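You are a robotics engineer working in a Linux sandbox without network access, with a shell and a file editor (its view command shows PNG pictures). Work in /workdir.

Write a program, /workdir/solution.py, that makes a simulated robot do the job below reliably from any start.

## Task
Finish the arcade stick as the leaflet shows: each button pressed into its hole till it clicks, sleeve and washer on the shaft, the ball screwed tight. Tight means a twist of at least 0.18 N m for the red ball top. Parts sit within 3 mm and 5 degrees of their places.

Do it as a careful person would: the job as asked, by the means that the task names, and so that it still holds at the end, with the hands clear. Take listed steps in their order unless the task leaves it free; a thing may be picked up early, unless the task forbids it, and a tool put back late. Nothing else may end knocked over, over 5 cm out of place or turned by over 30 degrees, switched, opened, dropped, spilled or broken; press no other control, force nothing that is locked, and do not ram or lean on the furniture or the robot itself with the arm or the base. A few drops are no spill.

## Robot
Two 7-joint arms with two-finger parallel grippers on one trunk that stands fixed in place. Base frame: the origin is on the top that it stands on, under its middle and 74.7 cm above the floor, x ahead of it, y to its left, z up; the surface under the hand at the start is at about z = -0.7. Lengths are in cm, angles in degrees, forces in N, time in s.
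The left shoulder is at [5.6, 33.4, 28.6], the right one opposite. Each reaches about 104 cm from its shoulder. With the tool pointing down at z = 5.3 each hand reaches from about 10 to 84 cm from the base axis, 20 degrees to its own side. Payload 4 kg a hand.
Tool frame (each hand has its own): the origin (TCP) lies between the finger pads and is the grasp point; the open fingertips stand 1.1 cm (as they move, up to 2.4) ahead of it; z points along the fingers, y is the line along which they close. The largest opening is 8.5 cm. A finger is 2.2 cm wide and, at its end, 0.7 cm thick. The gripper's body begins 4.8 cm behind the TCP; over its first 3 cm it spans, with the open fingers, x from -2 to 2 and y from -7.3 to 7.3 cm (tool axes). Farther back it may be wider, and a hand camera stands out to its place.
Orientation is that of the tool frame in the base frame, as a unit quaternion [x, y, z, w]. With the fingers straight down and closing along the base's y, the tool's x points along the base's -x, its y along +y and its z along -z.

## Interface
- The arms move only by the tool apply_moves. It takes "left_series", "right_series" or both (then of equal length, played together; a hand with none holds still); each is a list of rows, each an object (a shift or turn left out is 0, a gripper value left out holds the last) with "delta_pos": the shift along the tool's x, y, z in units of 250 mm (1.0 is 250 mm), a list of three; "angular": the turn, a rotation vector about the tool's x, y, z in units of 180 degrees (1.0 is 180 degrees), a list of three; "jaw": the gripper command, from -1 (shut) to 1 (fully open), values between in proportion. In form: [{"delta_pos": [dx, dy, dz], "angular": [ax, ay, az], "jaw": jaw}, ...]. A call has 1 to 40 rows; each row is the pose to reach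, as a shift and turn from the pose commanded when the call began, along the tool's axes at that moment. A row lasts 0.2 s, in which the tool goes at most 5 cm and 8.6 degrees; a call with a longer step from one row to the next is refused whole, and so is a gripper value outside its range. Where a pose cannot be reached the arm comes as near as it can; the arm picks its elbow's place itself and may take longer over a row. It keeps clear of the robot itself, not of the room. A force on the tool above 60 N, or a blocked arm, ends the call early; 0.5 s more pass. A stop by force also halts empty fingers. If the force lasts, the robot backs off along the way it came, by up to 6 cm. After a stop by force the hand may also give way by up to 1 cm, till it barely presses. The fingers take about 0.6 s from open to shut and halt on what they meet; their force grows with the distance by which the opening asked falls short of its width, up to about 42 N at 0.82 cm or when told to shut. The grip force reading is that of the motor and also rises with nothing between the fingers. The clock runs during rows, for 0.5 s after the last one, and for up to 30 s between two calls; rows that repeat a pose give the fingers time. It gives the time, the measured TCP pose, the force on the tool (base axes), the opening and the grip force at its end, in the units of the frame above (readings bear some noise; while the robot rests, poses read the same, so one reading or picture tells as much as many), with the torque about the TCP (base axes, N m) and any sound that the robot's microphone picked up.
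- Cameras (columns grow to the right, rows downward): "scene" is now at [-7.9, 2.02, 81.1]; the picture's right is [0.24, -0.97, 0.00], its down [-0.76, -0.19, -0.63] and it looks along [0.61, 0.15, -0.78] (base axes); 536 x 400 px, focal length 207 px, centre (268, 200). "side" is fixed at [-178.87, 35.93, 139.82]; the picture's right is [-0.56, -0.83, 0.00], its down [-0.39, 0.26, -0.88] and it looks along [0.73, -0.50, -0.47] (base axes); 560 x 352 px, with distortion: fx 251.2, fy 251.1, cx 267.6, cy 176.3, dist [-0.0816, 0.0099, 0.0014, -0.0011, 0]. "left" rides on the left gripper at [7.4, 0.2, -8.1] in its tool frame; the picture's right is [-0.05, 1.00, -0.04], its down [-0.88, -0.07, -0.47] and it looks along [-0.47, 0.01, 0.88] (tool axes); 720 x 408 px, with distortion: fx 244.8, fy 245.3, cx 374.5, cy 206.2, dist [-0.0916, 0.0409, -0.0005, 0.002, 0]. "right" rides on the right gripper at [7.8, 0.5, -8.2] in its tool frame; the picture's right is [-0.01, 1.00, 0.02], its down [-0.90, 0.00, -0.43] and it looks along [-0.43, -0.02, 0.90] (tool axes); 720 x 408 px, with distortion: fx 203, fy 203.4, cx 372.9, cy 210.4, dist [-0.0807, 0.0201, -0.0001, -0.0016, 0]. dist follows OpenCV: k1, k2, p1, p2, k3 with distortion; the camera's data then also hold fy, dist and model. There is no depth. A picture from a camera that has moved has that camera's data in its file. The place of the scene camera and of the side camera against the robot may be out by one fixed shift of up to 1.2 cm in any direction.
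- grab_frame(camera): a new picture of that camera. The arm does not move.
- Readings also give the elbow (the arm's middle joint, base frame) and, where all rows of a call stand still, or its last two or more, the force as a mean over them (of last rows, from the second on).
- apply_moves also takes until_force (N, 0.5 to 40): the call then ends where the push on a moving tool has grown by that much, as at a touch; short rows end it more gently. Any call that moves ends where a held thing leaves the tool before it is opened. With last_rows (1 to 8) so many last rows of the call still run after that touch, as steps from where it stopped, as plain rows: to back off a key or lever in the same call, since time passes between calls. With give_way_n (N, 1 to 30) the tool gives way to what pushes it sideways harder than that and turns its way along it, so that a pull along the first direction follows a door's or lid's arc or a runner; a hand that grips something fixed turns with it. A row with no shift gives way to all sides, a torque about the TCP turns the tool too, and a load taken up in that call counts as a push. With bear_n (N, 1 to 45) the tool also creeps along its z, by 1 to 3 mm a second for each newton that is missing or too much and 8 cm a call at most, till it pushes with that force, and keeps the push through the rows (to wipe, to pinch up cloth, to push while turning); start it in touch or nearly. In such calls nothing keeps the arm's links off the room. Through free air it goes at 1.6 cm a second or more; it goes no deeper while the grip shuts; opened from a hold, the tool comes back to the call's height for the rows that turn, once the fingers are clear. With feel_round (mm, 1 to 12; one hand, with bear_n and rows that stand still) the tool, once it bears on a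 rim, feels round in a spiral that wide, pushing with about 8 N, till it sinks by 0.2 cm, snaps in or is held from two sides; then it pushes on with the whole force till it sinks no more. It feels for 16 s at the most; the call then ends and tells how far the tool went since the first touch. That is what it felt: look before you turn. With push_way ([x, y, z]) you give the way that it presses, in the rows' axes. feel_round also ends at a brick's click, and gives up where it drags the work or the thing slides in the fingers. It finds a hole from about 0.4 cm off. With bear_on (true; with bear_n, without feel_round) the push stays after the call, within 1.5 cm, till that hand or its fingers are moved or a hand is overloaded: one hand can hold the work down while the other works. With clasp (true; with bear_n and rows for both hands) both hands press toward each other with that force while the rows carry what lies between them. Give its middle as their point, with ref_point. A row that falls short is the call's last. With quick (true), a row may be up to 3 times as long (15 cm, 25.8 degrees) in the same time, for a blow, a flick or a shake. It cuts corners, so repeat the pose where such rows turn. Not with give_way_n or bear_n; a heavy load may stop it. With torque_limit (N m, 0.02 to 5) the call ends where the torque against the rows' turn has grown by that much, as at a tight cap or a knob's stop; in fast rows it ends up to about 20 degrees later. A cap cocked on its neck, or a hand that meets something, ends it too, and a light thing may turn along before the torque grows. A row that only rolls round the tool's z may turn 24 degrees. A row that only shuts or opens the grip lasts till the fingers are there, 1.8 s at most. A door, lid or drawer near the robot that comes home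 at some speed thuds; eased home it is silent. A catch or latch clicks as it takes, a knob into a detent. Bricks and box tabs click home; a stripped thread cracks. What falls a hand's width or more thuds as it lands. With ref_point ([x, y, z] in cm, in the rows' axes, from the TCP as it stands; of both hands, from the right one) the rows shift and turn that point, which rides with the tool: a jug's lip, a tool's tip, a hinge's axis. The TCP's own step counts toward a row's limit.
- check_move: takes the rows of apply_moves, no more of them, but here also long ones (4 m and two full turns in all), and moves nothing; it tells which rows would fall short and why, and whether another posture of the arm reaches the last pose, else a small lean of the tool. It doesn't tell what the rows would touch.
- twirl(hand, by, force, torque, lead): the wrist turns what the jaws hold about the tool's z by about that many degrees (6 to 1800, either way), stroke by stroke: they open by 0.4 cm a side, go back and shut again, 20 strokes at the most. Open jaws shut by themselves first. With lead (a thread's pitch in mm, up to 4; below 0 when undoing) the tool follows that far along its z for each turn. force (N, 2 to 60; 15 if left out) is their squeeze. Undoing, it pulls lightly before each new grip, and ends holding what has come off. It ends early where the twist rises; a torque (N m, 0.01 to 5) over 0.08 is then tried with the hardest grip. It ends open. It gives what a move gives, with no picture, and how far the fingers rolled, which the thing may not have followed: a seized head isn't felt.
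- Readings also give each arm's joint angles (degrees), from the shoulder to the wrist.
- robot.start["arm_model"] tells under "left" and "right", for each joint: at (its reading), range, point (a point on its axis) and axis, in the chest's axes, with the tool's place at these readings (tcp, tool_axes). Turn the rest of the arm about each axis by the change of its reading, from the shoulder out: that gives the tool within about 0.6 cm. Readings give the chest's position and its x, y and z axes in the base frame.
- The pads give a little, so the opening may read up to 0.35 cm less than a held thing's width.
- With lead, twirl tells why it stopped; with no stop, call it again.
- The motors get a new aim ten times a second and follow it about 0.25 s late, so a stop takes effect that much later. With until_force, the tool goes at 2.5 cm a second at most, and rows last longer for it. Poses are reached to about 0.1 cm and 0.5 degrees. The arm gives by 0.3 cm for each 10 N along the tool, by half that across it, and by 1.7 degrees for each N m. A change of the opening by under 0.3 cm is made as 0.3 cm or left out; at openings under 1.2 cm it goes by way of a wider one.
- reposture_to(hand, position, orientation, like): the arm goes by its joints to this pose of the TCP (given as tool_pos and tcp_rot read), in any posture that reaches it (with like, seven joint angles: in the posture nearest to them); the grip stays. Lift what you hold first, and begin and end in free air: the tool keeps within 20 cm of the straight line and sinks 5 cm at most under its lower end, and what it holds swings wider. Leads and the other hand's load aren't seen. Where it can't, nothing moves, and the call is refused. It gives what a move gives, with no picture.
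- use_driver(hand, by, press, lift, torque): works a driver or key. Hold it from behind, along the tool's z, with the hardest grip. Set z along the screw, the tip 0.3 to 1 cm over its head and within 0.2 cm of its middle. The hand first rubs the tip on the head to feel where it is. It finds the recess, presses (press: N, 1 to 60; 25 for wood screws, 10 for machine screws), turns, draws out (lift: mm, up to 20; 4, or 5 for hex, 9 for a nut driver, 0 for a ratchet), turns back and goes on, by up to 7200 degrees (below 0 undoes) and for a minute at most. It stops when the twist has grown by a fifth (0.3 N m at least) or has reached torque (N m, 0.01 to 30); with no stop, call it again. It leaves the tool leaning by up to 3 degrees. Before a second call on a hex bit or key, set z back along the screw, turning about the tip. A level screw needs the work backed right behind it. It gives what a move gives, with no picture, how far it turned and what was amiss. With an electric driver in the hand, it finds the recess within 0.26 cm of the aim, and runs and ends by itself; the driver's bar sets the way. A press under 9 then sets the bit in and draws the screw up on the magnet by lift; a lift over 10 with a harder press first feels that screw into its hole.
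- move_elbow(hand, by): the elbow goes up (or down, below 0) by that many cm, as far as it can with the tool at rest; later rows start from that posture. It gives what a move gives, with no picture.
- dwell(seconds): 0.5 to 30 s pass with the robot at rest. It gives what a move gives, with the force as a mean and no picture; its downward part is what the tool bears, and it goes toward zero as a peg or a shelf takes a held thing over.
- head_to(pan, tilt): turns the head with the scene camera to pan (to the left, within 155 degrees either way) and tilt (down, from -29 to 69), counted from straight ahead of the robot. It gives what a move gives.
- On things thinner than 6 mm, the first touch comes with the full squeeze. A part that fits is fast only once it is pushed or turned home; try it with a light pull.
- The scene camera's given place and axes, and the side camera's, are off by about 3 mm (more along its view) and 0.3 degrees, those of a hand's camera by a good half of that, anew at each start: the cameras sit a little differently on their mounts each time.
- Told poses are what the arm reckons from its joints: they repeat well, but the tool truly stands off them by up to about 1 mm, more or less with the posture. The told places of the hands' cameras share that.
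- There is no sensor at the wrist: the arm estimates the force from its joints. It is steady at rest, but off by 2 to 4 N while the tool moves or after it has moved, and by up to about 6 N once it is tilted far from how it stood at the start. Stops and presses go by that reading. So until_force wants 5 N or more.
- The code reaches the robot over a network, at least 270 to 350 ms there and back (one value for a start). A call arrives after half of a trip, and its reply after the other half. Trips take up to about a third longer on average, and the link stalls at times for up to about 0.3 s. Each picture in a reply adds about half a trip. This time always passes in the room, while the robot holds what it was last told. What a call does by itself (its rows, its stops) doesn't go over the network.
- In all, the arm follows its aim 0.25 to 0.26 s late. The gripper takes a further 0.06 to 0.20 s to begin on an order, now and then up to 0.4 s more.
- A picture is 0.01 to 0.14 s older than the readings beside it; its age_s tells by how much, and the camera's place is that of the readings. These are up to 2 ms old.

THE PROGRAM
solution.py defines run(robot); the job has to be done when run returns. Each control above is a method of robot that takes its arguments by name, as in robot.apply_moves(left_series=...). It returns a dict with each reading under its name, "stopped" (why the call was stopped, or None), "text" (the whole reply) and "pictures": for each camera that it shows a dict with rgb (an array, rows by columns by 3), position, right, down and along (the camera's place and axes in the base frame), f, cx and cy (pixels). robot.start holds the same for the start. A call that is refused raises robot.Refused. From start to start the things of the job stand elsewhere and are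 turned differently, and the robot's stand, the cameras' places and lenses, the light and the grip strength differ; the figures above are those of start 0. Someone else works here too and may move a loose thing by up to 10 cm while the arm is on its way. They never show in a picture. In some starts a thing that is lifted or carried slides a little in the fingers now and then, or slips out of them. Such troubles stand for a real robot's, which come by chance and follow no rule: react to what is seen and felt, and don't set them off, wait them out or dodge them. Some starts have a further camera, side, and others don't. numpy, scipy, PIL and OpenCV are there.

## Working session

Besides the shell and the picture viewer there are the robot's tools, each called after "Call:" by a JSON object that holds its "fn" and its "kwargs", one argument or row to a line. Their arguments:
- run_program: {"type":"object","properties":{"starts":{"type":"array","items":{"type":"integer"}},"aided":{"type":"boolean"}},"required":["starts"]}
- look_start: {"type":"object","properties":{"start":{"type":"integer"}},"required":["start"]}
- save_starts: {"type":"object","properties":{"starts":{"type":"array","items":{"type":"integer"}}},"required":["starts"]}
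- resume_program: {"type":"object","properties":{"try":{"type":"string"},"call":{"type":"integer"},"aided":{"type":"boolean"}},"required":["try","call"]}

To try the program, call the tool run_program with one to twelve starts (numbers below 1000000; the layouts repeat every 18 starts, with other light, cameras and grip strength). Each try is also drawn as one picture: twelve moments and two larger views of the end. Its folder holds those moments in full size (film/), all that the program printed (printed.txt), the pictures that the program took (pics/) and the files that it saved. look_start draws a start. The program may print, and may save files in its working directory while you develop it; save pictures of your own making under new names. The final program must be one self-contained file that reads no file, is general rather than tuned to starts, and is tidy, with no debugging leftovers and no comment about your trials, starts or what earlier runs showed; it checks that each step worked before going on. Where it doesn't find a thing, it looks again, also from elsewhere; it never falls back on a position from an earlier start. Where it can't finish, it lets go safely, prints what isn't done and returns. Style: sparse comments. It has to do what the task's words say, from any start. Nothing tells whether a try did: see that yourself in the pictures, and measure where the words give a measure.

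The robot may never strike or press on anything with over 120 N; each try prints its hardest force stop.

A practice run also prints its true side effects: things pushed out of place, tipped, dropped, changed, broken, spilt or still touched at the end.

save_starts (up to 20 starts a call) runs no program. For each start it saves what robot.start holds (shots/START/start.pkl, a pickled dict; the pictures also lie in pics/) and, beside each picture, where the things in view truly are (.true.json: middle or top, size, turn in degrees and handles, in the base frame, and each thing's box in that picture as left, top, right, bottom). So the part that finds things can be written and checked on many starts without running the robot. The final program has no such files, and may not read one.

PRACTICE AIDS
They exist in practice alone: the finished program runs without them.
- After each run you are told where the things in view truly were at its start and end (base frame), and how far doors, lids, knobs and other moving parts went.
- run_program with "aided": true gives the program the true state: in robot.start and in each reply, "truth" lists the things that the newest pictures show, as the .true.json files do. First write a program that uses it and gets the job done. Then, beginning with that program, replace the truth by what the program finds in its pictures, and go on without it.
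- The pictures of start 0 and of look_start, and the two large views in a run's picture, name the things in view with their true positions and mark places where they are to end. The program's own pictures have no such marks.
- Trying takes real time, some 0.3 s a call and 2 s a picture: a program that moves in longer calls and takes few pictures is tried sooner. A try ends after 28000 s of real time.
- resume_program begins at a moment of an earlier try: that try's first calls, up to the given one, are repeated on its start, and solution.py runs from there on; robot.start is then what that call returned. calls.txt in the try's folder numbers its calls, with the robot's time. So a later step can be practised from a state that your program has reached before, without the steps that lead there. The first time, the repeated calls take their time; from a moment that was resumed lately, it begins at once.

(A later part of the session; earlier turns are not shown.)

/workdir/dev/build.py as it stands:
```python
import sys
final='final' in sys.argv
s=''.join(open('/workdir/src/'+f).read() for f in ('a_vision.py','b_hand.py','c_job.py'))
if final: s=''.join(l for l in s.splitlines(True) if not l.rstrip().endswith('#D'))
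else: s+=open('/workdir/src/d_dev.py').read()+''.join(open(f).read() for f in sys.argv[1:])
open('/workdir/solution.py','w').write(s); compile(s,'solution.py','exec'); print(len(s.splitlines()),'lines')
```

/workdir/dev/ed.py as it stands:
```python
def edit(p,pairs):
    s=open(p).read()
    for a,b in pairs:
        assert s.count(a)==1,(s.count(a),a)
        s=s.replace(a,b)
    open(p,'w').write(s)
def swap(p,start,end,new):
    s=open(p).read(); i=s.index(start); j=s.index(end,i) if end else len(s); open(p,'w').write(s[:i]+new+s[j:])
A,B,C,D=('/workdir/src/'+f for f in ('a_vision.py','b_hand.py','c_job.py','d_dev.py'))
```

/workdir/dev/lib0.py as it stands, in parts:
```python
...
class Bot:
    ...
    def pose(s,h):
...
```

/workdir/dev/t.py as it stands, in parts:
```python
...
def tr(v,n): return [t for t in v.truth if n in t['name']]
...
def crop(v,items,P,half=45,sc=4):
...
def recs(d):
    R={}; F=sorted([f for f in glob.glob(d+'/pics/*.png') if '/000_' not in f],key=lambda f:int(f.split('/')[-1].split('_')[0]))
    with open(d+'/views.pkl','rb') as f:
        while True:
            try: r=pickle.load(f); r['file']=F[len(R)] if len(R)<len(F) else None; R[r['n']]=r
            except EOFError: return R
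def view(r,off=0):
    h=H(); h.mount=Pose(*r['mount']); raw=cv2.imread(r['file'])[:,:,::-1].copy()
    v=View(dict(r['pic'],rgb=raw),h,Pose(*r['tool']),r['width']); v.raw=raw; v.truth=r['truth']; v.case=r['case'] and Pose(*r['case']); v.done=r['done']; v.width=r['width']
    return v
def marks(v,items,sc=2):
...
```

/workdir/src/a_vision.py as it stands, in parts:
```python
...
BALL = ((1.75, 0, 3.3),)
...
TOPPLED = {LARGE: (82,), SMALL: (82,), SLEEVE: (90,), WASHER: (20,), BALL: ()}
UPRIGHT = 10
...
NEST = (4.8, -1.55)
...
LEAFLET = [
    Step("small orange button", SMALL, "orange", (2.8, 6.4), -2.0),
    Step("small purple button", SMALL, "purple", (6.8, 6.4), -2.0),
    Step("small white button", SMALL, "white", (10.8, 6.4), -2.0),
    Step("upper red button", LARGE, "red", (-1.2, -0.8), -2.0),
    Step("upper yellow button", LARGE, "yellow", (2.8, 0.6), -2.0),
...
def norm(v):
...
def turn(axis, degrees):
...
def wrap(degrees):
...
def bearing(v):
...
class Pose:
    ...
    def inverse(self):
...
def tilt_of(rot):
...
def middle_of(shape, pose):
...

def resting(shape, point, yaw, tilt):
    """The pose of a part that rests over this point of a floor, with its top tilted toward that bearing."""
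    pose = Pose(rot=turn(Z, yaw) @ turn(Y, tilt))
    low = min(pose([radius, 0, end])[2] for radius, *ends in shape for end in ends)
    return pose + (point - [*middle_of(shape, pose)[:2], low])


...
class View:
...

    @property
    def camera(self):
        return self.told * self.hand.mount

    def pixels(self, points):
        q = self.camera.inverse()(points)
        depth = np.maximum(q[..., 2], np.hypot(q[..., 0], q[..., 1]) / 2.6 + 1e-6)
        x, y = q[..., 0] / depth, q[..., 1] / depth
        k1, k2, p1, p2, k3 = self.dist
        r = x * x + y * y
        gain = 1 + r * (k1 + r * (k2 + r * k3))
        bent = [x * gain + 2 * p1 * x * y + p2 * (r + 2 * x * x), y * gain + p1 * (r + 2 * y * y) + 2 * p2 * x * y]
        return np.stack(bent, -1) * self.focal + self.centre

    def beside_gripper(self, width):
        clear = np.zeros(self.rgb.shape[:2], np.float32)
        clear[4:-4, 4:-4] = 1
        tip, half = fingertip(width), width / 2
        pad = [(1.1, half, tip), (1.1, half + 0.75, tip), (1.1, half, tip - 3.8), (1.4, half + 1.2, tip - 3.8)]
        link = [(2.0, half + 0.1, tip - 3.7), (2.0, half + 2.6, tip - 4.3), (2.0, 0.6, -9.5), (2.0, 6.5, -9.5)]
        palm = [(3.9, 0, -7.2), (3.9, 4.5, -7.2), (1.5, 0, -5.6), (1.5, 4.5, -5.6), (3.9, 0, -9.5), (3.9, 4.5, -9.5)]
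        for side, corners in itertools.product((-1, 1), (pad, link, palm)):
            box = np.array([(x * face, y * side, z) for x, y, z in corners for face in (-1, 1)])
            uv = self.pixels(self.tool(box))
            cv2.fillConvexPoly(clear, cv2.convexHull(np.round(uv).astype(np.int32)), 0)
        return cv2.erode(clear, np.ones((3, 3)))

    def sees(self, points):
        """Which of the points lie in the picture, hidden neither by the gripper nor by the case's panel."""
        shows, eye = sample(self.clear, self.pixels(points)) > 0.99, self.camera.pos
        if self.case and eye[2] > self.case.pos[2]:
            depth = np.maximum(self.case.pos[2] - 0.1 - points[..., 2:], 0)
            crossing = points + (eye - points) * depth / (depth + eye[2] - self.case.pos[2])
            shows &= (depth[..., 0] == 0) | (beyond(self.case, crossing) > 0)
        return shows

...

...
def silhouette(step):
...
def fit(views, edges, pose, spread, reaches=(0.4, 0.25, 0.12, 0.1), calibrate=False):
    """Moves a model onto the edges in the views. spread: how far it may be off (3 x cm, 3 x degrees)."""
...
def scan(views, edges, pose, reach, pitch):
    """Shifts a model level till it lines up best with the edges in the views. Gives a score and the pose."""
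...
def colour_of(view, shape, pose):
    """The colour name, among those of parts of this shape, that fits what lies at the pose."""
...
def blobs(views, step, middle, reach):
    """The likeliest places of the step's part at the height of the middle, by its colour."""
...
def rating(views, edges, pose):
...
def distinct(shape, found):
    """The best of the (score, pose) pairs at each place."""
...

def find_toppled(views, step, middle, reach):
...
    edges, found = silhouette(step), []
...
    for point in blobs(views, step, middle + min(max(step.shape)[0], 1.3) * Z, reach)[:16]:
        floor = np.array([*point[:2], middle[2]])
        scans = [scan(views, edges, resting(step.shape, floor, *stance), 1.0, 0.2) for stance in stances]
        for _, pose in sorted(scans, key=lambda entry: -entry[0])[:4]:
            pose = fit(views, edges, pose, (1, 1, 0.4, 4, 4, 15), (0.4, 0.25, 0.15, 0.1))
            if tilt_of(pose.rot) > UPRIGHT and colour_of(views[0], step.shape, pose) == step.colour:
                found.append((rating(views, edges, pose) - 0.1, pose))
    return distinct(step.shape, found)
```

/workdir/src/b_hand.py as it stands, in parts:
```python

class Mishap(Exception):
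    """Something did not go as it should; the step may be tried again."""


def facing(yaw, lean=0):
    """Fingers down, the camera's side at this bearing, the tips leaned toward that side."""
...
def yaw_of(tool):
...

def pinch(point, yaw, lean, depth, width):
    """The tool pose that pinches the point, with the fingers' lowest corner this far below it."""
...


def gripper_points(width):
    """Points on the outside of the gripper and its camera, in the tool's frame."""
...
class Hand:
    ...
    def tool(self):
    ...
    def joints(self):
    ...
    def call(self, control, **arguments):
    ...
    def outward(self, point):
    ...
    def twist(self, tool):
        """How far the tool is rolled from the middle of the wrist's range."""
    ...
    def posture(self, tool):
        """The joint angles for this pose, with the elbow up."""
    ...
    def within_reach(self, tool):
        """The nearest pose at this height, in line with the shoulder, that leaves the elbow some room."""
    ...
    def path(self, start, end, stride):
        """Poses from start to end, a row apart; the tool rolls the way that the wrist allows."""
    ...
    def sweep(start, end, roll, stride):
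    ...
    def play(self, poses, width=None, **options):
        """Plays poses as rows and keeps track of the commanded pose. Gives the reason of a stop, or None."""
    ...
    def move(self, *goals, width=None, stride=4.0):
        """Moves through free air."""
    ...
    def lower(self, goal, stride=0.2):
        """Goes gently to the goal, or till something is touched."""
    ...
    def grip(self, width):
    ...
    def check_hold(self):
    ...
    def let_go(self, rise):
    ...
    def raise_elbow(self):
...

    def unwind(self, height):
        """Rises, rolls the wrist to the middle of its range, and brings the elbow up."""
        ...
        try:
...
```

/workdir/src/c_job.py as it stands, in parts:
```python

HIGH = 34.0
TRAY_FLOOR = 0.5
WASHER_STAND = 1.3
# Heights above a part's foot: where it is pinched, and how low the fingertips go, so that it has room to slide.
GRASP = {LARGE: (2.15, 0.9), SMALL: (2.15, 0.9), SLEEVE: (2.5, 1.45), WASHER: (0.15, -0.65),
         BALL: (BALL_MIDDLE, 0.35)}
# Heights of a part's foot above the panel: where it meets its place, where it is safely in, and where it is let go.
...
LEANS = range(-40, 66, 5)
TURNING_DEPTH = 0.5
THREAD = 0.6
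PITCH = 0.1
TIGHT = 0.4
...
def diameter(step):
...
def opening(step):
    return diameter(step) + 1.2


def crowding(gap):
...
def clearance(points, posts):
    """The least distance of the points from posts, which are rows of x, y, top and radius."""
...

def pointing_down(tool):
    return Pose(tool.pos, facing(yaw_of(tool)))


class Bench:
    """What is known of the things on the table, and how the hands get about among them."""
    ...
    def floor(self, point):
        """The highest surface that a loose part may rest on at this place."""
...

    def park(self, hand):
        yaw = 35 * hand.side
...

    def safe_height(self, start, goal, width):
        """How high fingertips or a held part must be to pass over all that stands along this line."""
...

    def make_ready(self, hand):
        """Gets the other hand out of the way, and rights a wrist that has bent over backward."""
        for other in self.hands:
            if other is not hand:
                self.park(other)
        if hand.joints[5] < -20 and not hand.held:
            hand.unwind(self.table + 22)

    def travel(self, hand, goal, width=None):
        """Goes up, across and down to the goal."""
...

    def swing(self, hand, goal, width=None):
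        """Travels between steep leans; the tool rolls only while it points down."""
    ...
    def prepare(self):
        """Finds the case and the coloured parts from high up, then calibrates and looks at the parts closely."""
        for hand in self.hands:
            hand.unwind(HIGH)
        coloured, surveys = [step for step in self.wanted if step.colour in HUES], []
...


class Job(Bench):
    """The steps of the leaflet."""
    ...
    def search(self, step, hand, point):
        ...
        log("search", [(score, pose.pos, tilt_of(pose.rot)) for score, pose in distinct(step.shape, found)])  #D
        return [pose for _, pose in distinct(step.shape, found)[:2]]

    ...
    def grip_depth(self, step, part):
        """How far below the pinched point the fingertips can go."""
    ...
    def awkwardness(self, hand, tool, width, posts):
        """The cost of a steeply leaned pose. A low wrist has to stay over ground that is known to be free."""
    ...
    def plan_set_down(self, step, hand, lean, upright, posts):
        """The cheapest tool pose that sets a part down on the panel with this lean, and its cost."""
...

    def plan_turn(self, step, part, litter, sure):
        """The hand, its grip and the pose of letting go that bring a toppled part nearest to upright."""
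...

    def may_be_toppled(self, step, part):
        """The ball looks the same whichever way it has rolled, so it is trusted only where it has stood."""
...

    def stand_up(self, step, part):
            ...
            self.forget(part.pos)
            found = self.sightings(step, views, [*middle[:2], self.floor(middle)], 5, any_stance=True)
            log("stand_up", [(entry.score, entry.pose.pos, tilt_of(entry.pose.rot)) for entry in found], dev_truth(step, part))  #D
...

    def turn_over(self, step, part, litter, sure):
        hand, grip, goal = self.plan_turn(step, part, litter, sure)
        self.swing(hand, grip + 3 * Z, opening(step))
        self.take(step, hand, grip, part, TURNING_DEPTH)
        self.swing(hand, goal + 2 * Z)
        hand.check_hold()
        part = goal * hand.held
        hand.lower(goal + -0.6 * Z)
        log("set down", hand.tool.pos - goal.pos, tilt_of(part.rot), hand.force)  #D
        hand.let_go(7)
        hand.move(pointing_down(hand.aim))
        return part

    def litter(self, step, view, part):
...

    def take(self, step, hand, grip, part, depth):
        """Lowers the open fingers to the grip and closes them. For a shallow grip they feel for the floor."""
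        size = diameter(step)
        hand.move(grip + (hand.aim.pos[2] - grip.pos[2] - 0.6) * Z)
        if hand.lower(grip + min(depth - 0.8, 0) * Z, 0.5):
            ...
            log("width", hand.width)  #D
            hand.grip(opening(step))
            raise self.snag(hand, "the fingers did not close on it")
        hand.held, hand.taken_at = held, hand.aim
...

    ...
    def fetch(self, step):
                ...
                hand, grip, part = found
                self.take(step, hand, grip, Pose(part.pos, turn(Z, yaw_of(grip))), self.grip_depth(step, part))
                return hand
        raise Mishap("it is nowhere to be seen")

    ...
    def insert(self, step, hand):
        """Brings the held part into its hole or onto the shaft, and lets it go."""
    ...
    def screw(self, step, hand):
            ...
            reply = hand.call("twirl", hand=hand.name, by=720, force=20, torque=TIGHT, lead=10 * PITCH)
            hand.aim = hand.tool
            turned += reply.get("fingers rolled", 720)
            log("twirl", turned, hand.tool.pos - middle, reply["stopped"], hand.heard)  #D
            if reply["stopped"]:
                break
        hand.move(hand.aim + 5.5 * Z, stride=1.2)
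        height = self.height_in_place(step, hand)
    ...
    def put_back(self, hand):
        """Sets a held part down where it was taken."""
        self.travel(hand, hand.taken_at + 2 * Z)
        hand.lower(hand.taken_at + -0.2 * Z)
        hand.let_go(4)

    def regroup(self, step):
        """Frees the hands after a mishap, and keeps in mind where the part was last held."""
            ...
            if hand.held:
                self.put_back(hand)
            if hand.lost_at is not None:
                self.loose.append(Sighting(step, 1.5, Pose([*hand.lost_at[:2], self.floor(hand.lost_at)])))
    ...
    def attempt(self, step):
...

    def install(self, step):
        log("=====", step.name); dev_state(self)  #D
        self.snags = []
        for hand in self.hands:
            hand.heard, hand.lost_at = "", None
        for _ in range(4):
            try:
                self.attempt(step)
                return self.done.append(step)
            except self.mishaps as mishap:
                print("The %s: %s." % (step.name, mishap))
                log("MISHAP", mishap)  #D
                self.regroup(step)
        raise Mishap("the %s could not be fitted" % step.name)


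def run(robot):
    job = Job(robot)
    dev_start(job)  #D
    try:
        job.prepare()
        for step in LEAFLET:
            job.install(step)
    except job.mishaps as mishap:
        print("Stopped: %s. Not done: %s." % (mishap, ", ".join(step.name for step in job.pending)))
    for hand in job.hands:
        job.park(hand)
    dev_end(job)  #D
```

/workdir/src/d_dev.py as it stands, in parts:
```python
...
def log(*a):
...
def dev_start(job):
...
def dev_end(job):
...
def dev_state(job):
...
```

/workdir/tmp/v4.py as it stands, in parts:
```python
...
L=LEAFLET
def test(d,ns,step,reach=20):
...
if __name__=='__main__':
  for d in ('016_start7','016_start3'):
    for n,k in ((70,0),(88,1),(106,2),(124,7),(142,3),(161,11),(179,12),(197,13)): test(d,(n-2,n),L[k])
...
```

```bash
cd /workdir && awk '($1>=293 && $1<=304) || ($1>=310 && $1<=316) || $1>=343' runs/018_start7/moves.txt | sed 's/F \[[^]]*\]//' | cut -c1-230 
```

```text
293 1239.50 r apply 29 [42.81 -59.40 33.94] yaw -35  w 8.48 [-24 19 16 76 -5 84 6]    
294 1247.20 l apply 36 [59.89 7.04 12.15] yaw 29  w 8.52 [175 -73 94 68 72 92 -91]    [left hand out of reach, approached as far as the arm can]
295 1248.30 l move_ 0 [59.89 7.02 12.19] yaw 29  w 8.52 [175 -72 96 68 71 91 -91] {'by': 14.60274102665096}   [left hand out of reach, approached as far as the arm can]
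296 1249.80 l apply 3 [59.97 7.02 12.20] yaw 29  w 3.96 [175 -72 96 68 71 91 -92]    [left hand out of reach, approached as far as the arm can]
297 1250.90 l move_ 0 [59.97 7.01 12.19] yaw 29  w 3.96 [175 -72 96 68 71 91 -92] {'by': 14.255897533549245}   [left hand out of reach, approached as far as the arm can]
298 1251.90 l apply 8 [60.07 6.99 12.11] yaw 29  w 3.96 [175 -72 95 68 72 91 -92]    [left hand out of reach, approached as far as the arm can]
299 1252.90 l apply 3 [60.16 6.99 12.13] yaw 30  w 3.96 [175 -72 95 68 72 91 -92]    [left hand out of reach, approached as far as the arm can]
300 1253.90 l apply 27 [60.24 6.89 11.98] yaw 30  w 3.96 [175 -73 95 68 73 91 -92] {'until_force': 7}   [left hand out of reach, approached as far as the arm can]
301 1255.70 l apply 20 [60.41 7.20 14.08] yaw 30  w 3.96 [175 -71 94 67 71 92 -92]    [left hand out of reach, approached as far as the arm can]
302 1261.10 r apply 25 [62.48 -1.65 15.94] yaw -81  w 8.48 [33 53 11 48 -9 78 -105]    [right hand out of reach, approached as far as the arm can]
304 1262.50 l apply 20 [60.41 7.21 14.08] yaw 30  w 3.96 [174 -71 94 67 71 92 -92]    [left hand out of reach, approached as far as the arm can]
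310 1272.30 l apply 20 [58.16 5.84 14.15] yaw 25  w 4.00 [173 -69 93 76 72 88 -94]    [left hand out of reach, approached as far as the arm can]
311 1273.30 r apply 4 [64.77 -2.05 16.22] yaw 28  w 8.40 [24 58 -8 38 6 84 -2]    [right hand out of reach, approached as far as the arm can]
312 1274.80 r apply 2 [64.64 -1.36 16.76] yaw 28  w 4.17 [24 57 -9 39 5 83 -2]    [right hand out of reach, approached as far as the arm can]
313 1275.80 r apply 8 [64.66 -1.34 16.77] yaw 28  w 4.17 [24 57 -9 39 5 83 -2]    [right hand out of reach, approached as far as the arm can]
314 1276.80 r apply 2 [64.66 -1.34 16.77] yaw 28  w 4.17 [24 57 -9 39 5 83 -2]    [right hand out of reach, approached as far as the arm can]
315 1277.80 r apply 30 [64.66 -1.34 16.77] yaw 28  w 4.17 [24 57 -9 39 5 83 -2] {'until_force': 7}   [right hand out of reach, approached as far as the arm can]
316 1278.80 l apply 20 [58.64 5.77 13.82] yaw 26  w 4.05 [174 -70 93 75 73 88 -95]    [left hand out of reach, approached as far as the arm can]
343 1309.00 r apply 8 [64.80 -1.27 16.81] yaw 28  w 4.20 [24 57 -9 40 5 82 -2]    [right hand out of reach, approached as far as the arm can]
344 1310.00 r apply 1 [64.80 -1.27 16.81] yaw 28  w 4.20 [24 57 -9 40 5 82 -2]    [right hand out of reach, approached as far as the arm can]
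345 1311.00 r apply 30 [64.80 -1.27 16.81] yaw 28  w 4.20 [24 57 -9 40 5 82 -2] {'until_force': 7}   [right hand out of reach, approached as far as the arm can]
346 1312.00 l apply 20 [58.66 5.83 13.82] yaw 26  w 4.08 [173 -70 93 75 73 88 -94]    [left hand out of reach, approached as far as the arm can]
347 1313.80 r apply 21 [65.42 -1.28 18.66] yaw 27  w 4.05 [25 55 -7 39 6 82 -3]  stopped in row 5 (right hand): the arm was blocked (hand on the other arm); the commanded pose is now the measured one  [right hand out of reach, app
```

```bash
cd /workdir && python3 - <<'E'
import sys; sys.path.insert(0,'dev')
from ed import *
edit(A,[
('''def resting(shape, point, yaw, tilt):''','''def underside(shape, pose):
    """The height of a part's lowest point."""
    if shape is BALL:
        return middle_of(BALL, pose)[2] - BALL[0][0]
    sine = norm(pose.rot[:2, 2])
    return min(pose(end * Z)[2] - radius * sine for radius, *ends in shape for end in ends)


def resting(shape, point, yaw, tilt):'''),
('''    low = min(pose([radius, 0, end])[2] for radius, *ends in shape for end in ends)
    return pose + (point - [*middle_of(shape, pose)[:2], low])
''','''    return pose + (point - [*middle_of(shape, pose)[:2], underside(shape, pose)])
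'''),
("rating(views, edges, pose) - 0.1, pose","rating(views, edges, pose) - 0.1 * (tilt_of(pose.rot) < 45), pose"),
])
swap(B,'    def unwind(self',None,'''    @property
    def tangled(self):
        """Whether the arm has drifted far from its elbow-up posture."""
        return abs(self.joints[2]) > 70 or self.joints[5] < -20

    def way_up(self):
        """Straight up out of the things on the table, and then to a height above them all."""
        clear, high = (self.aim + max(height - self.aim.pos[2], 0) * Z for height in (15, HIGH))
        return clear, self.within_reach(pointing_down(high))

    def unwind(self):
        """Rises, rolls the wrist to the middle of its range, and brings the elbow up."""
        clear, high = self.way_up()
        goal = Pose(high.pos, facing(self.outward(high.pos)))
        roll = self.side * self.joints[6]
        roll += wrap(-self.twist(high) - roll)
        self.play(self.sweep(self.aim, clear, 0, 4) + self.sweep(clear, high, 0, 4) + self.sweep(high, goal, roll, 4))
        like = self.posture(goal) * [self.side, 1, 1, 1, 1, 1, 1]
        try:
            self.call("reposture_to", hand=self.name, position=goal.pos.tolist(), like=like.tolist(),
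                      orientation=Rotation.from_matrix(goal.rot).as_quat().tolist())
        except self.robot.Refused:
            self.raise_elbow()
        self.aim = self.tool

    def park(self):
        yaw = 35 * self.side
        goal = Pose([*(self.shoulder + 45 * turn(Z, yaw)[:, 0])[:2], HIGH], facing(yaw))
        for again in (False, True):
            if norm(goal.pos - self.aim.pos) > 2:
                if again or self.tangled:
                    self.unwind()
                self.move(*self.way_up(), goal)
''')
edit(B,[('''

class Mishap(''','''

HIGH = 34.0


class Mishap('''),
('''def pinch(''','''def pointing_down(tool):
    return Pose(tool.pos, facing(yaw_of(tool)))


def pinch(''')])
swap(C,'    def park(self, hand):','    def safe_height','')
swap(C,'    def make_ready','    def travel','''    def make_ready(self, hand):
        for other in self.hands:
            if other is not hand:
                other.park()
        if hand.tangled and not hand.held:
            hand.unwind()

''')
swap(C,'    def install(self',None,'''    def install(self, step):
        log("=====", step.name); dev_state(self)  #D
        self.snags = []
        for hand in self.hands:
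            hand.heard, hand.lost_at = "", None
        for again in range(5):
            try:
                if again:
                    self.regroup(step)
                self.attempt(step)
                return self.done.append(step)
            except self.mishaps as mishap:
                print("The %s: %s." % (step.name, mishap))
                log("MISHAP", mishap)  #D
        raise Mishap("the %s could not be fitted" % step.name)

    def withdraw(self):
        for action, hand in itertools.product((self.put_back, Hand.park), self.hands):
            try:
                action(hand)
            except self.mishaps as mishap:
                print("The %s hand: %s." % (hand.name, mishap))


def run(robot):
    job = Job(robot)
    dev_start(job)  #D
    try:
        job.prepare()
        for step in LEAFLET:
            if step in job.done: continue  #D
            job.install(step)
    except job.mishaps as mishap:
        print("Stopped: %s. Not done: %s." % (mishap, ", ".join(step.name for step in job.pending)))
    job.withdraw()
    dev_end(job)  #D
''')
edit(C,[('HIGH = 34.0\n',''),
('''def pointing_down(tool):
    return Pose(tool.pos, facing(yaw_of(tool)))


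''',''),
('hand.unwind(HIGH)','hand.unwind()'),('hand.unwind(self.table + 22)','hand.unwind()'),
('''        self.travel(hand, hand.taken_at + 2 * Z)
        hand.lower(hand.taken_at + -0.2 * Z)
        hand.let_go(4)
''','''        hand.aim = hand.tool
        if hand.held:
            self.travel(hand, hand.taken_at + 2 * Z)
            hand.lower(hand.taken_at + -0.2 * Z)
            hand.let_go(4)
'''),
('''            hand.aim = hand.tool
            if hand.held:
                self.put_back(hand)
            if hand.lost''','''            self.put_back(hand)
            if hand.lost'''),
('''        self.swing(hand, goal + 2 * Z)
        hand.check_hold()
        part = goal * hand.held
        hand.lower(goal + -0.6 * Z)
''','''        hand.check_hold()
        goal += (self.panel - underside(step.shape, goal * hand.held)) * Z
        goal += (goal(grip.inverse()(part(pinched))) - (goal * hand.held)(pinched)) * (1, 1, 0)
        part = goal * hand.held
        self.swing(hand, goal + 2 * Z)
        hand.check_hold()
        hand.lower(goal + -0.6 * Z)
'''),
('''        hand, grip, goal = self.plan_turn(step, part, litter, sure)
''','''        hand, grip, goal = self.plan_turn(step, part, litter, sure)
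        pinched = GRASP[step.shape][0] * Z
'''),
("self.floor(middle)], 5, any_stance=True)","self.floor(middle)], 5, 0.5, any_stance=True)"),
])
E
python3 dev/mkresume.py 016_start7 238
```

```text
1599 lines
state of call 238 done 0
```

Call:
{"fn": "resume_program", "kwargs": {
  "try": "016_start7",
  "call": 238,
  "aided": true
}}

```text
start 7: the program ran to its end; ended at 1787 s after 580 calls; force stops 0; side effects: none; picture: runs/019_start7/film.png
truly, at the start (base frame, cm): arcade stick case middle [45.6, -5.4, 3.5], turned 139.0 degrees; shaft sleeve middle [66.6, -31.8, 1.3], turned 111.0 degrees; dust washer middle [71.9, -24.6, 0.6], turned 119.0 degrees; large red button middle [24.6, 17.9, 1.3], turned -132.0 degrees; large yellow button middle [33.1, 10.1, 1.3], turned 6.0 degrees; large green button middle [32.1, 20.7, 1.3], turned -119.0 degrees; large blue button middle [27.4, 6.0, 1.3], turned -152.0 degrees; large white button middle [21.5, 12.3, 1.3], turned -80.0 degrees; large red button middle [37.9, 21.2, 1.3], turned 166.0 degrees; large yellow button middle [36.3, 16.4, 1.3], turned 173.0 degrees; large green button middle [34.9, 25.4, 1.3], turned 95.0 degrees; small orange button middle [59.4, -25.9, 1.3], turned 82.0 degrees; small purple button middle [70.5, -13.7, 1.3], turned -120.0 degrees; small white button middle [66.7, -21.7, 1.3], turned 47.0 degrees; red ball top middle [75.5, -16.5, 1.3], turned 57.0 degrees; arcade stick leaflet middle [27.9, -24.3, 12.4], turned 133.0 degrees
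truly, at the end (base frame, cm): arcade stick case middle [45.6, -5.4, 3.5], turned 139.0 degrees; shaft sleeve middle [67.7, -7.7, -0.2], turned 111.0 degrees; dust washer middle [58.0, 4.5, -0.7], turned 146.0 degrees; large red button middle [47.0, -5.6, 3.3], turned -158.0 degrees; large yellow button middle [42.9, 1.8, 3.3], turned 16.0 degrees; large green button middle [40.1, -1.4, 3.3], turned -168.0 degrees; large blue button middle [37.4, 1.6, 3.3], turned -147.0 degrees; large white button middle [49.8, -2.4, 3.3], turned 146.0 degrees; large red button middle [45.9, -0.8, 3.3], turned 47.0 degrees; large yellow button middle [43.1, -4.1, 3.3], turned 157.0 degrees; large green button middle [40.3, 4.9, 3.3], turned 47.0 degrees; small orange button middle [39.3, -8.4, 3.3], turned 0.0 degrees; small purple button middle [36.3, -5.8, 3.3], turned -98.0 degrees; small white button middle [33.2, -3.2, 3.3], turned -156.0 degrees; red ball top middle [74.6, -17.0, 1.3], turned -172.0 degrees
The sleeve: the fingers met something beside it.
The sleeve: the fingers met something beside it.
The sleeve: the fingers met something beside it.
The sleeve: the fingers met something beside it.
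The sleeve: the fingers met something beside it.
Stopped: the sleeve could not be fitted. Not done: sleeve, washer, ball top.
done 11 sim 1787 real 1339 cpu 100 MB 218
```

```bash
cd /workdir && grep "=====\|search\|stand_up\|plan_turn\|set down\|EVENT\|touched" runs/019_start7/log.txt | sed 's/size \[[^]]*\]//; s/foot_top.*//' | awk '{ if ($3=="plan_turn") print substr($0,1,85); else print substr($0,1,135)}' | head -75; awk '{print $4}' runs/019_start7/moves.txt | sort | uniq -c
```

```text
0 0s ===== small orange button
9 520s search []
13 531s search [[0.28 [22.83 17.94 0.55] 81.86]]
20 552s stand_up [] TRUTH-est [34.44 -44.16 0.21]  tilt 82 
26 564s search []
31 580s search []
35 590s search [[0.36 [60.56 -26.05 0.71] 78.93] [0.13 [22.86 18.16 0.48] 82.94]]
41 609s stand_up [[0.72 [60.46 -26.05 0.75] 81.85]] TRUTH-est [-0.06 -0.06 -0.03]  tilt 82 
41 609s plan_turn [right 5.19 2.41 -90.20 [1.14 4.05 0.00 -15 -15 81.85] [-7.96 57.24
53 636s set down [-0.02 -0.03 -0.00] 81.83 [0.80 -0.10 0.30]
62 652s stand_up [[0.72 [48.19 -12.42 4.72] 80.14]] TRUTH-est [-0.03 -0.18 -0.00]  tilt 82 
62 652s plan_turn [right 0.94 87.46 75.67 [0.00 0.01 0.92 -40 40 0.14] [-52.20 50.60 
75 677s set down [0.01 -0.02 0.06] 0.30 [-0.80 -0.70 2.40]
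85 700s stand_up [[0.80 [58.76 -7.32 3.66] 0.00]] TRUTH-est [0.09 -0.02 -0.02]  tilt 0 
108 739s ===== small purple button
115 759s search [[0.34 [64.42 -0.63 0.27] 79.50]]
122 782s stand_up [[0.69 [64.41 -0.65 0.33] 83.04]] TRUTH-est [0.04 -0.06 -0.07]  tilt 82 
122 782s plan_turn [left 4.35 58.64 -44.78 [0.00 4.35 0.00 10 10 83.04] [35.50 61.57 
135 821s set down [0.06 -0.05 0.05] 83.24 [-1.50 0.30 1.90]
146 849s stand_up [[0.70 [47.46 -12.63 4.64] 80.46]] TRUTH-est [0.23 -0.13 -0.02]  tilt 82 
146 849s plan_turn [left 0.67 134.96 -45.43 [0.17 0.05 0.46 -40 40 0.46] [28.94 47.48
160 893s set down [0.09 0.04 -0.15] 0.16 [-0.30 -0.60 1.40]
171 920s stand_up [[0.75 [52.91 -16.49 3.64] 0.00]] TRUTH-est [0.03 -0.00 -0.02]  tilt 0 
194 958s ===== small white button
199 972s search [[0.40 [45.57 -11.93 4.97] 82.61]]
206 1002s stand_up [[0.73 [45.51 -11.96 4.79] 82.04]] TRUTH-est [-0.06 -0.06 -0.18]  tilt 82 
206 1002s plan_turn [left 0.87 -106.06 -60.65 [0.00 0.20 0.66 -35 45 2.04] [68.46 53.
219 1041s set down [-0.01 -0.05 0.09] 1.99 [0.50 1.40 2.30]
229 1068s stand_up [[0.80 [52.60 -16.37 3.71] 0.00]] TRUTH-est [0.00 -0.08 -0.05]  tilt 0 
252 1107s ===== upper red button
275 1147s ===== upper yellow button
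298 1192s ===== upper green button
321 1228s ===== upper blue button
346 1266s ===== lower white button
370 1316s ===== lower red button
375 1330s search [[0.63 [40.92 22.41 1.00] 82.39]]
382 1350s stand_up [[0.70 [41.04 22.48 1.20] 83.95]] TRUTH-est [-0.04 -0.03 0.09]  tilt 82 
382 1350s plan_turn [left 2.12 -30.99 -60.62 [1.35 0.10 0.66 -40 45 1.05] [29.70 59.0
395 1383s set down [-0.06 0.01 0.03] 1.12 [-0.10 0.70 2.70]
406 1412s stand_up [[0.82 [52.55 -16.46 3.64] 0.00]] TRUTH-est [-0.16 -0.12 -0.04]  tilt 0 
431 1454s ===== lower yellow button
454 1495s ===== lower green button
478 1533s ===== sleeve
483 1541s search [[0.50 [43.41 16.10 0.03] 90.18] [0.44 [41.93 14.70 -0.02] 89.56] [0.40 [39.71 12.53 -0.01] 90.39] [0.40 [35.13 7.85 0
490 1561s stand_up [] 
496 1578s stand_up [] TRUTH-est [26.98 -21.20 -0.20]  tilt 90 
501 1588s search [[0.37 [37.88 28.38 -0.02] 89.98] [0.35 [36.15 30.74 -0.02] 89.76] [0.29 [11.20 34.34 -0.12] 90.75] [0.26 [11.50 28.70
509 1610s stand_up [] 
515 1627s stand_up [] 
520 1640s search [[0.46 [69.33 -7.09 -0.31] 91.96] [0.13 [33.64 -19.80 0.26] 89.95]]
526 1658s stand_up [[0.81 [69.29 -7.11 -0.18] 90.59]] TRUTH-est [-0.05 0.02 0.17]  tilt 90 
526 1658s plan_turn [right 8.37 -1.14 -60.00 [4.18 4.20 0.00 0 0 90.59] [-22.60 64.78
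531 1671s touched 0.93 [0.40 0.00 -0.40]
538 1685s stand_up [[0.80 [69.30 -7.10 -0.17] 90.58]] TRUTH-est [-0.01 0.03 -0.01]  tilt 90 
538 1685s plan_turn [right 11.23 -1.39 -59.52 [7.03 4.19 0.00 5 5 90.58] [-22.65 61.5
543 1699s touched 0.81 [0.10 -0.10 0.80]
550 1712s stand_up [[0.80 [69.31 -7.12 -0.19] 90.63]] TRUTH-est [-0.01 0.02 -0.01]  tilt 90 
550 1712s plan_turn [right 13.20 -1.13 -45.40 [8.98 4.21 0.00 -5 -5 90.63] [-22.55 68
555 1725s touched 0.88 [0.10 0.70 -0.10]
562 1740s stand_up [[0.79 [69.30 -7.11 -0.16] 90.71]] TRUTH-est [-0.03 0.04 0.01]  tilt 90 
562 1740s plan_turn [right 14.22 -1.58 -29.91 [9.99 4.24 0.00 15 15 90.71] [-22.82 55
567 1754s touched 0.70 [0.30 -0.30 -0.40]
574 1768s stand_up [[0.81 [69.31 -7.10 -0.19] 90.90]] TRUTH-est [-0.01 0.02 -0.01]  tilt 90 
574 1768s plan_turn [right 14.58 -1.24 -59.52 [10.28 4.30 0.00 5 5 90.90] [-22.64 61.
579 1782s touched 0.88 [1.00 -0.20 0.30]
    421 apply
     13 move_
      2 repos
```

```bash
cd /workdir && cat > tmp/v8.py <<'E'
import sys; sys.path.insert(0,'dev')
from t import *
R=recs('runs/019_start7'); ims=[]
print(len(R),len(glob.glob('runs/019_start7/pics/*.png')),sorted(glob.glob('runs/019_start7/pics/*.png'))[:3])
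for n in [k for k in R if 520<k<=526]:
    v=view(R[n]); c=np.array(tr(v,'sleeve')[0]['centre']); ims.append(crop(v,[],c,75,3))
cv2.imwrite('tmp/o.png',np.hstack(ims)[:,:,::-1])
E
python3 tmp/v8.py
```

```text
144 145 ['runs/019_start7/pics/282_right.png', 'runs/019_start7/pics/286_right.png', 'runs/019_start7/pics/289_left.png']
```

View /workdir/tmp/o.png

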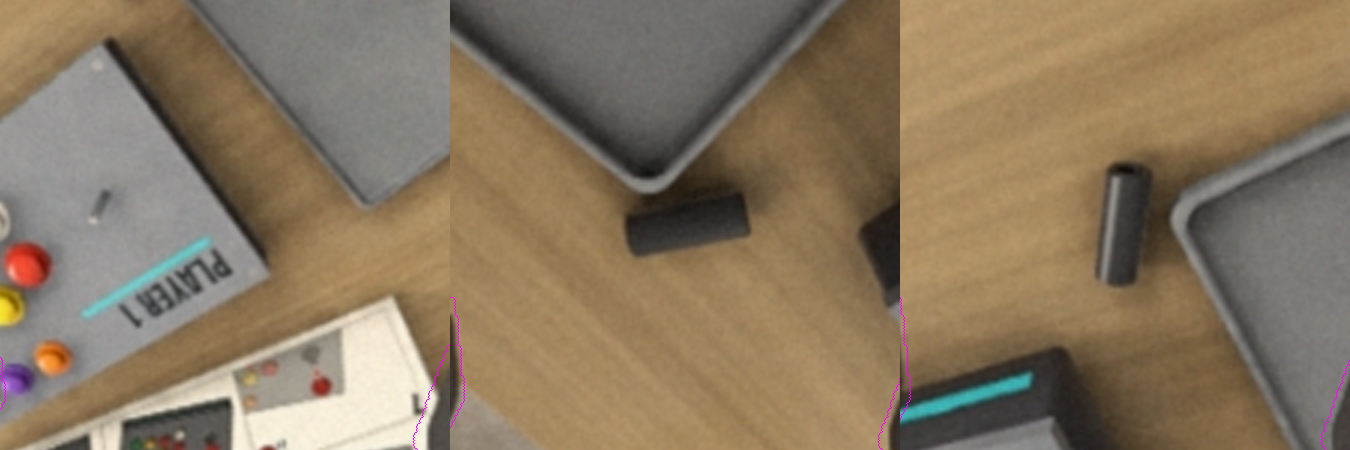

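```bash
cd /workdir && python3 - <<'E'
import sys; sys.path.insert(0,'dev')
from ed import *
edit('dev/t.py',[("            except EOFError: return R\n","""            except EOFError:
                if len(F)>len(R):
                    for r,f in zip(R.values(),F[len(F)-len(R):]): r['file']=f
                return R
""")])
swap(A,'def find_toppled',None,'''def find_toppled(views, step, middle, reach):
    """Parts of the step's kind that lie or lean there, as (score, pose)."""
    def ends(eye):
        points, tangents, colour = edges(eye)[0]
        across = np.abs(tangents[:, 2]) < 0.7
        return [(points[across], tangents[across], colour)]
    edges, found = silhouette(step), []
    stances = [(yaw, tilt) for tilt in TOPPLED[step.shape] for yaw in range(0, 360, 24)]
    for point in blobs(views, step, middle + min(max(step.shape)[0], 1.3) * Z, reach)[:24]:
        floor = np.array([*point[:2], middle[2]])
        scans = [scan(views, edges, resting(step.shape, floor, *stance), 1.0, 0.2) for stance in stances]
        for _, pose in sorted(scans, key=lambda entry: -entry[0])[:3]:
            pose = fit(views, edges, pose, (1, 1, 0.4, 4, 4, 15), (0.4, 0.25, 0.15, 0.1))
            if tilt_of(pose.rot) > UPRIGHT and colour_of(views[0], step.shape, pose) == step.colour:
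                score = min(rating(views, edges, pose), rating(views, ends, pose) + 0.15)
                found.append((score - 0.1 * (tilt_of(pose.rot) < 45), pose))
    return distinct(step.shape, found)
''')
E
ls runs/019_start7/pics/*.png | sed 's/.*\///' | sort -n | head -3 | tr '\n' ' '; ls runs/019_start7/pics/*.png | sed 's/.*\///' | sort -n | tail -2 | tr '\n' ' '; cat > tmp/v9.py <<'E'
import sys; sys.path.insert(0,'tmp')
from v4 import *
R=recs('runs/019_start7'); K=sorted(R); print(K[:3],K[-2:])
for n in (483,501,520): test('019_start7',(K[K.index(n)-1],n),L[11],34)
test('019_start7',[k for k in K if 520<k<=526],L[11],5)
for n,k in ((13,0),(35,0),(115,1),(199,2),(375,3)): test('019_start7',(K[K.index(n)-1],n),L[k],34)
test('016_start7',(159,161),L[11]); test('016_start3',(159,161),L[11])
E
python3 tmp/v9.py | cut -c1-230
```

```text
282_right.png 286_right.png 289_left.png 877_right.png 879_right.png [4, 7, 9] [572, 574]
_start7 (481, 483) sleeve 3.6s t 0.60 t92 FALSE[ 48. -17.   4.] | t 0.56 t87 FALSE[ 30. -19.   5.] | t 0.50 t87 FALSE[ 29. -13.   1.] | t 0.49 t92 FALSE[ 45. -13.   4.] | t 0.43 t87 FALSE[ 33. -18.   1.]
_start7 (499, 501) sleeve 3.9s t 0.51 t92 FALSE[12. 29. -0.] | t 0.48 t88 FALSE[24. -7.  1.] | t 0.47 t88 FALSE[ 29. -13.   1.] | t 0.42 t91 FALSE[34. 28. -0.] | u 0.42 t0 FALSE[-2.  3.  4.]
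_start7 (518, 520) sleeve 3.7s t 0.68 t92 [T90 e[-0.1  -0.    0.17]] | t 0.44 t93 FALSE[ 37. -20.   4.] | t 0.44 t92 FALSE[63. -8. -0.]
_start7 [522, 524, 526] sleeve 1.6s t 0.81 t90 [T90 e[ 0.04  0.05 -0.01]]
_start7 (11, 13) small orange button 2.7s t 0.59 t82 FALSE[23. 18.  0.] | t 0.47 t80 FALSE[41. 23.  1.] | u 0.43 t0 FALSE[25. 18. -0.]
_start7 (33, 35) small orange button 2.8s t 0.63 t82 FALSE[23. 18.  0.] | t 0.58 t79 [T82 e[-0.06 -0.06 -0.03]] | t 0.43 t81 FALSE[35. 17.  1.] | t 0.43 t82 FALSE[42. 20.  1.] | t 0.42 t81 FALSE[ 76. -17.   1.]
_start7 (113, 115) small purple button 2.4s t 0.62 t79 [T82 e[ 0.04 -0.06 -0.08]]
_start7 (197, 199) small white button 8.8s t 0.73 t83 [T82 e[-0.05 -0.05 -0.18]]
_start7 (373, 375) upper red button 2.4s t 0.77 t82 [T82 e[-0.04 -0.03  0.08]] | u 0.43 t0 FALSE[47. -5.  4.] | t 0.42 t83 [T0 e[-0.18 -0.1  -1.46]]
_start7 (159, 161) sleeve 3.7s t 0.79 t91 [T90 e[0.01 0.01 0.01]] | t 0.52 t90 FALSE[ 67. -12.   0.] | t 0.45 t92 FALSE[ 57. -16.   4.] | t 0.44 t91 FALSE[ 51. -18.   4.] | t 0.43 t90 FALSE[60. -7.  0.]
_start3 (159, 161) sleeve 3.3s t 0.82 t91 [T90 e[-0.11 -0.07 -0.12]] | t 0.45 t91 FALSE[66. -4.  3.] | t 0.43 t92 FALSE[55.  5.  4.]
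```

```bash
cd /workdir && python3 - <<'E'
import sys; sys.path.insert(0,'dev')
from ed import *
swap(C,'    def plan_turn(','    def may_be_toppled','''    def turning_grips(self, step, part):
        """Ways to take a toppled part, as (tool pose, size). By its ends it can only be moved out of a corner."""
        along, point = bearing(part.rot[:, 2]), part(GRASP[step.shape][0] * Z)
        for yaw, lean in itertools.product(range(0, 360, 20 if step.shape is BALL else 180), LEANS):
            yield pinch(point, along + yaw, lean, TURNING_DEPTH, diameter(step)), diameter(step)
        if step.shape is not BALL and tilt_of(part.rot) > 70:
            for yaw, lean in itertools.product((90, 270), (-20, -10, -1, 1, 10, 20)):
                yield pinch(middle_of(step.shape, part), along + yaw, lean, 0.35, LENGTH), LENGTH

    def plan_turn(self, step, part, litter, sure):
        """The hand, its grip, the size in it and the pose of letting go that bring a part nearest to upright."""
        posts, options = self.posts(but=part.pos), []
        if step.shape is BALL:
            posts = posts[norm(posts[:, :2] - self.case([*NEST, 0])[:2]) > 3.5]
        set_down = lru_cache(None)(lambda *how: self.plan_set_down(step, *how, posts))
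        for hand, (grip, size) in itertools.product(self.hands, self.turning_grips(step, part)):
            cost = self.awkwardness(hand, grip, size + ROOM, np.vstack([posts, *self.snags]))
            cost += crowding(clearance(grip(gripper_points(size + ROOM))[:12], litter)) + (size == LENGTH)
            for lean in LEANS if abs(hand.twist(grip)) < 150 else ():
                tilt = tilt_of(facing(yaw_of(grip), lean) @ grip.rot.T @ part.rot)
                if tilt < UPRIGHT:
                    price = tilt / 10
                elif step.shape is BALL:
                    price = 3 + max(tilt, 60) / 20
                else:
                    price = 4 + abs(tilt - TOPPLED[step.shape][0]) / 3
                effort, goal = set_down(hand, lean, tilt < UPRIGHT and sure)
                options.append((cost + price + effort, hand, grip, size, goal))
                options[-1] += ((cost, price, effort, tilt_of(-grip.rot), lean, tilt),)  #D
        log("plan_turn", *[(o[1].name, o[0], o[3], o[1].twist(o[2]), o[1].twist(o[4]), o[5]) for o in [min(options, key=lambda option: option[0])]])  #D
        return min(options, key=lambda option: option[0])[1:5]

''')
edit(C,[
("THREAD = 0.6\n","ROOM = 1.2\nLENGTH = 3.35\nTHREAD = 0.6\n"),
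("    return diameter(step) + 1.2","    return diameter(step) + ROOM"),
("hand, grip, goal = self.plan_turn","hand, grip, size, goal = self.plan_turn"),
("self.swing(hand, grip + 3 * Z, opening(step))","self.swing(hand, grip + 3 * Z, size + ROOM)"),
("self.take(step, hand, grip, part, TURNING_DEPTH)","self.take(step, hand, grip, part, TURNING_DEPTH, size)"),
("def take(self, step, hand, grip, part, depth):","def take(self, step, hand, grip, part, depth, size):"),
("        size = diameter(step)\n",""),
("            hand.grip(opening(step))\n","            hand.grip(size + ROOM)\n"),
('''                self.take(step, hand, grip, Pose(part.pos, turn(Z, yaw_of(grip))), self.grip_depth(step, part))
''','''                part = Pose(part.pos, turn(Z, yaw_of(grip)))
                self.take(step, hand, grip, part, self.grip_depth(step, part), diameter(step))
'''),
("distinct(step.shape, found)[:2]]","distinct(step.shape, found)[:3]]"),
])
E
python3 dev/mkresume.py 019_start7 478; grep -n " 153[23]\.[0-9] s" runs/019_start7/calls.txt; head -2 runs/019_start7/calls.txt
```

```text
1613 lines
state of call 478 done 11
716:716 1532.6 s apply_moves
1 5.3 s apply_moves
2 7.8 s reposture_to
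```

Call:
{"fn": "resume_program", "kwargs": {
  "try": "019_start7",
  "call": 716,
  "aided": true
}}

```text
start 7: the program ran to its end; ended at 2216 s after 315 calls; force stops 0; side effects: none; picture: runs/020_start7/film.png
truly, at the start (base frame, cm): arcade stick case middle [45.6, -5.4, 3.5], turned 139.0 degrees; shaft sleeve middle [66.6, -31.8, 1.3], turned 111.0 degrees; dust washer middle [71.9, -24.6, 0.6], turned 119.0 degrees; large red button middle [24.6, 17.9, 1.3], turned -132.0 degrees; large yellow button middle [33.1, 10.1, 1.3], turned 6.0 degrees; large green button middle [32.1, 20.7, 1.3], turned -119.0 degrees; large blue button middle [27.4, 6.0, 1.3], turned -152.0 degrees; large white button middle [21.5, 12.3, 1.3], turned -80.0 degrees; large red button middle [37.9, 21.2, 1.3], turned 166.0 degrees; large yellow button middle [36.3, 16.4, 1.3], turned 173.0 degrees; large green button middle [34.9, 25.4, 1.3], turned 95.0 degrees; small orange button middle [59.4, -25.9, 1.3], turned 82.0 degrees; small purple button middle [70.5, -13.7, 1.3], turned -120.0 degrees; small white button middle [66.7, -21.7, 1.3], turned 47.0 degrees; red ball top middle [75.5, -16.5, 1.3], turned 57.0 degrees; arcade stick leaflet middle [27.9, -24.3, 12.4], turned 133.0 degrees
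truly, at the end (base frame, cm): arcade stick case middle [45.6, -5.4, 3.5], turned 139.0 degrees; shaft sleeve middle [53.7, -10.1, 5.3], turned 81.0 degrees; dust washer middle [50.4, -13.8, 3.8], turned 85.0 degrees; large red button middle [47.0, -5.6, 3.3], turned -158.0 degrees; large yellow button middle [42.7, 1.6, 4.4], turned 9.0 degrees; large green button middle [40.1, -1.4, 3.3], turned -162.0 degrees; large blue button middle [37.4, 1.6, 3.3], turned -141.0 degrees; large white button middle [50.0, -2.6, 4.4], turned 153.0 degrees; large red button middle [45.7, -1.0, 4.4], turned 35.0 degrees; large yellow button middle [43.1, -4.1, 3.3], turned 152.0 degrees; large green button middle [35.1, 25.5, 1.3], turned 91.0 degrees; small orange button middle [39.3, -8.4, 3.3], turned 0.0 degrees; small purple button middle [36.3, -5.8, 3.3], turned -94.0 degrees; small white button middle [33.2, -3.2, 3.4], turned -170.0 degrees; red ball top middle [74.6, -17.0, 1.3], turned -172.0 degrees
The washer: it would not go in.
The washer: stopped in row 6 (left hand): the held thing left the tool; the commanded pose is now the measured one.
The washer: the fingers did not close on it.
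The washer: it would not go in.
The washer: it would not go in.
Stopped: the washer could not be fitted. Not done: washer, ball top.
done 12 sim 2216 real 1951 cpu 53 MB 217
```

```bash
cd /workdir && cat > dev/sl.sh <<'E'
d=$(ls -d /workdir/runs/$1* | tail -1)
grep "$2=====\|search\|stand_up\|plan_turn\|set down\|EVENT\|touched\|MISHAP\|hole\|felt\|width" $d/log.txt | sed 's/size \[[^]]*\]//; s/foot_top.*//; s/stopped in row [0-9]* ([a-z ]*)://; s/; the commanded.*//' | cut -c1-135
E
bash dev/sl.sh 020 | head -70
```

```text
0 0s ===== sleeve
5 1541s search [[0.36 [45.24 -14.63 3.74] 91.74] [0.17 [50.63 -19.13 3.76] 91.49]]
12 1564s stand_up [] TRUTH-est [21.19 8.06 -3.89]  tilt 90 
18 1582s stand_up [] TRUTH-est [18.39 10.36 -3.92]  tilt 90 
23 1596s search [[0.16 [23.54 -7.39 0.87] 87.78]]
32 1625s stand_up [] 
37 1638s search [[0.46 [69.34 -7.08 -0.31] 90.25]]
43 1656s stand_up [[0.78 [69.30 -7.11 -0.20] 90.81]] TRUTH-est [-0.07 0.03 0.12]  tilt 90 
43 1656s plan_turn [right 9.06 3.35 -91.22 -15.05 [4.87 4.19 0.00 20.00 25 90.57]]
55 1686s set down [0.05 -0.03 0.63] 90.56 [1.10 0.80 -0.50]
64 1704s stand_up [[0.85 [60.76 -9.68 4.31] 90.62]] TRUTH-est [0.13 0.08 -0.00]  tilt 90 
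64 1704s plan_turn [left 1.00 1.24 136.86 60.80 [0.08 0.06 0.86 40.00 50 0.62]]
78 1746s set down [0.02 -0.08 -0.05] 0.59 [-2.00 0.00 2.10]
88 1773s stand_up [[0.82 [59.92 -8.15 3.55] 0.00]] TRUTH-est [0.01 -0.12 -0.07]  tilt 180 
106 1803s ===== washer
111 1816s search [[0.76 [58.03 4.49 -0.85] 0.00]]
117 1833s touched -0.24 [-0.80 0.70 1.40]
159 1919s MISHAP it would not go in
177 1964s touched -0.25 [-1.80 -1.30 1.50]
213 2034s EVENT  the held thing left the tool
213 2034s MISHAP  the held thing left the tool
226 2057s search [[0.86 [50.28 -13.44 3.62] 0.00]]
232 2071s touched -0.24 [1.00 -0.10 0.20]
234 2074s width 3.37
235 2076s MISHAP the fingers did not close on it
242 2086s touched -0.24 [0.50 0.00 0.60]
268 2130s MISHAP it would not go in
284 2157s touched -0.25 [0.50 -1.20 -0.80]
310 2201s MISHAP it would not go in
```

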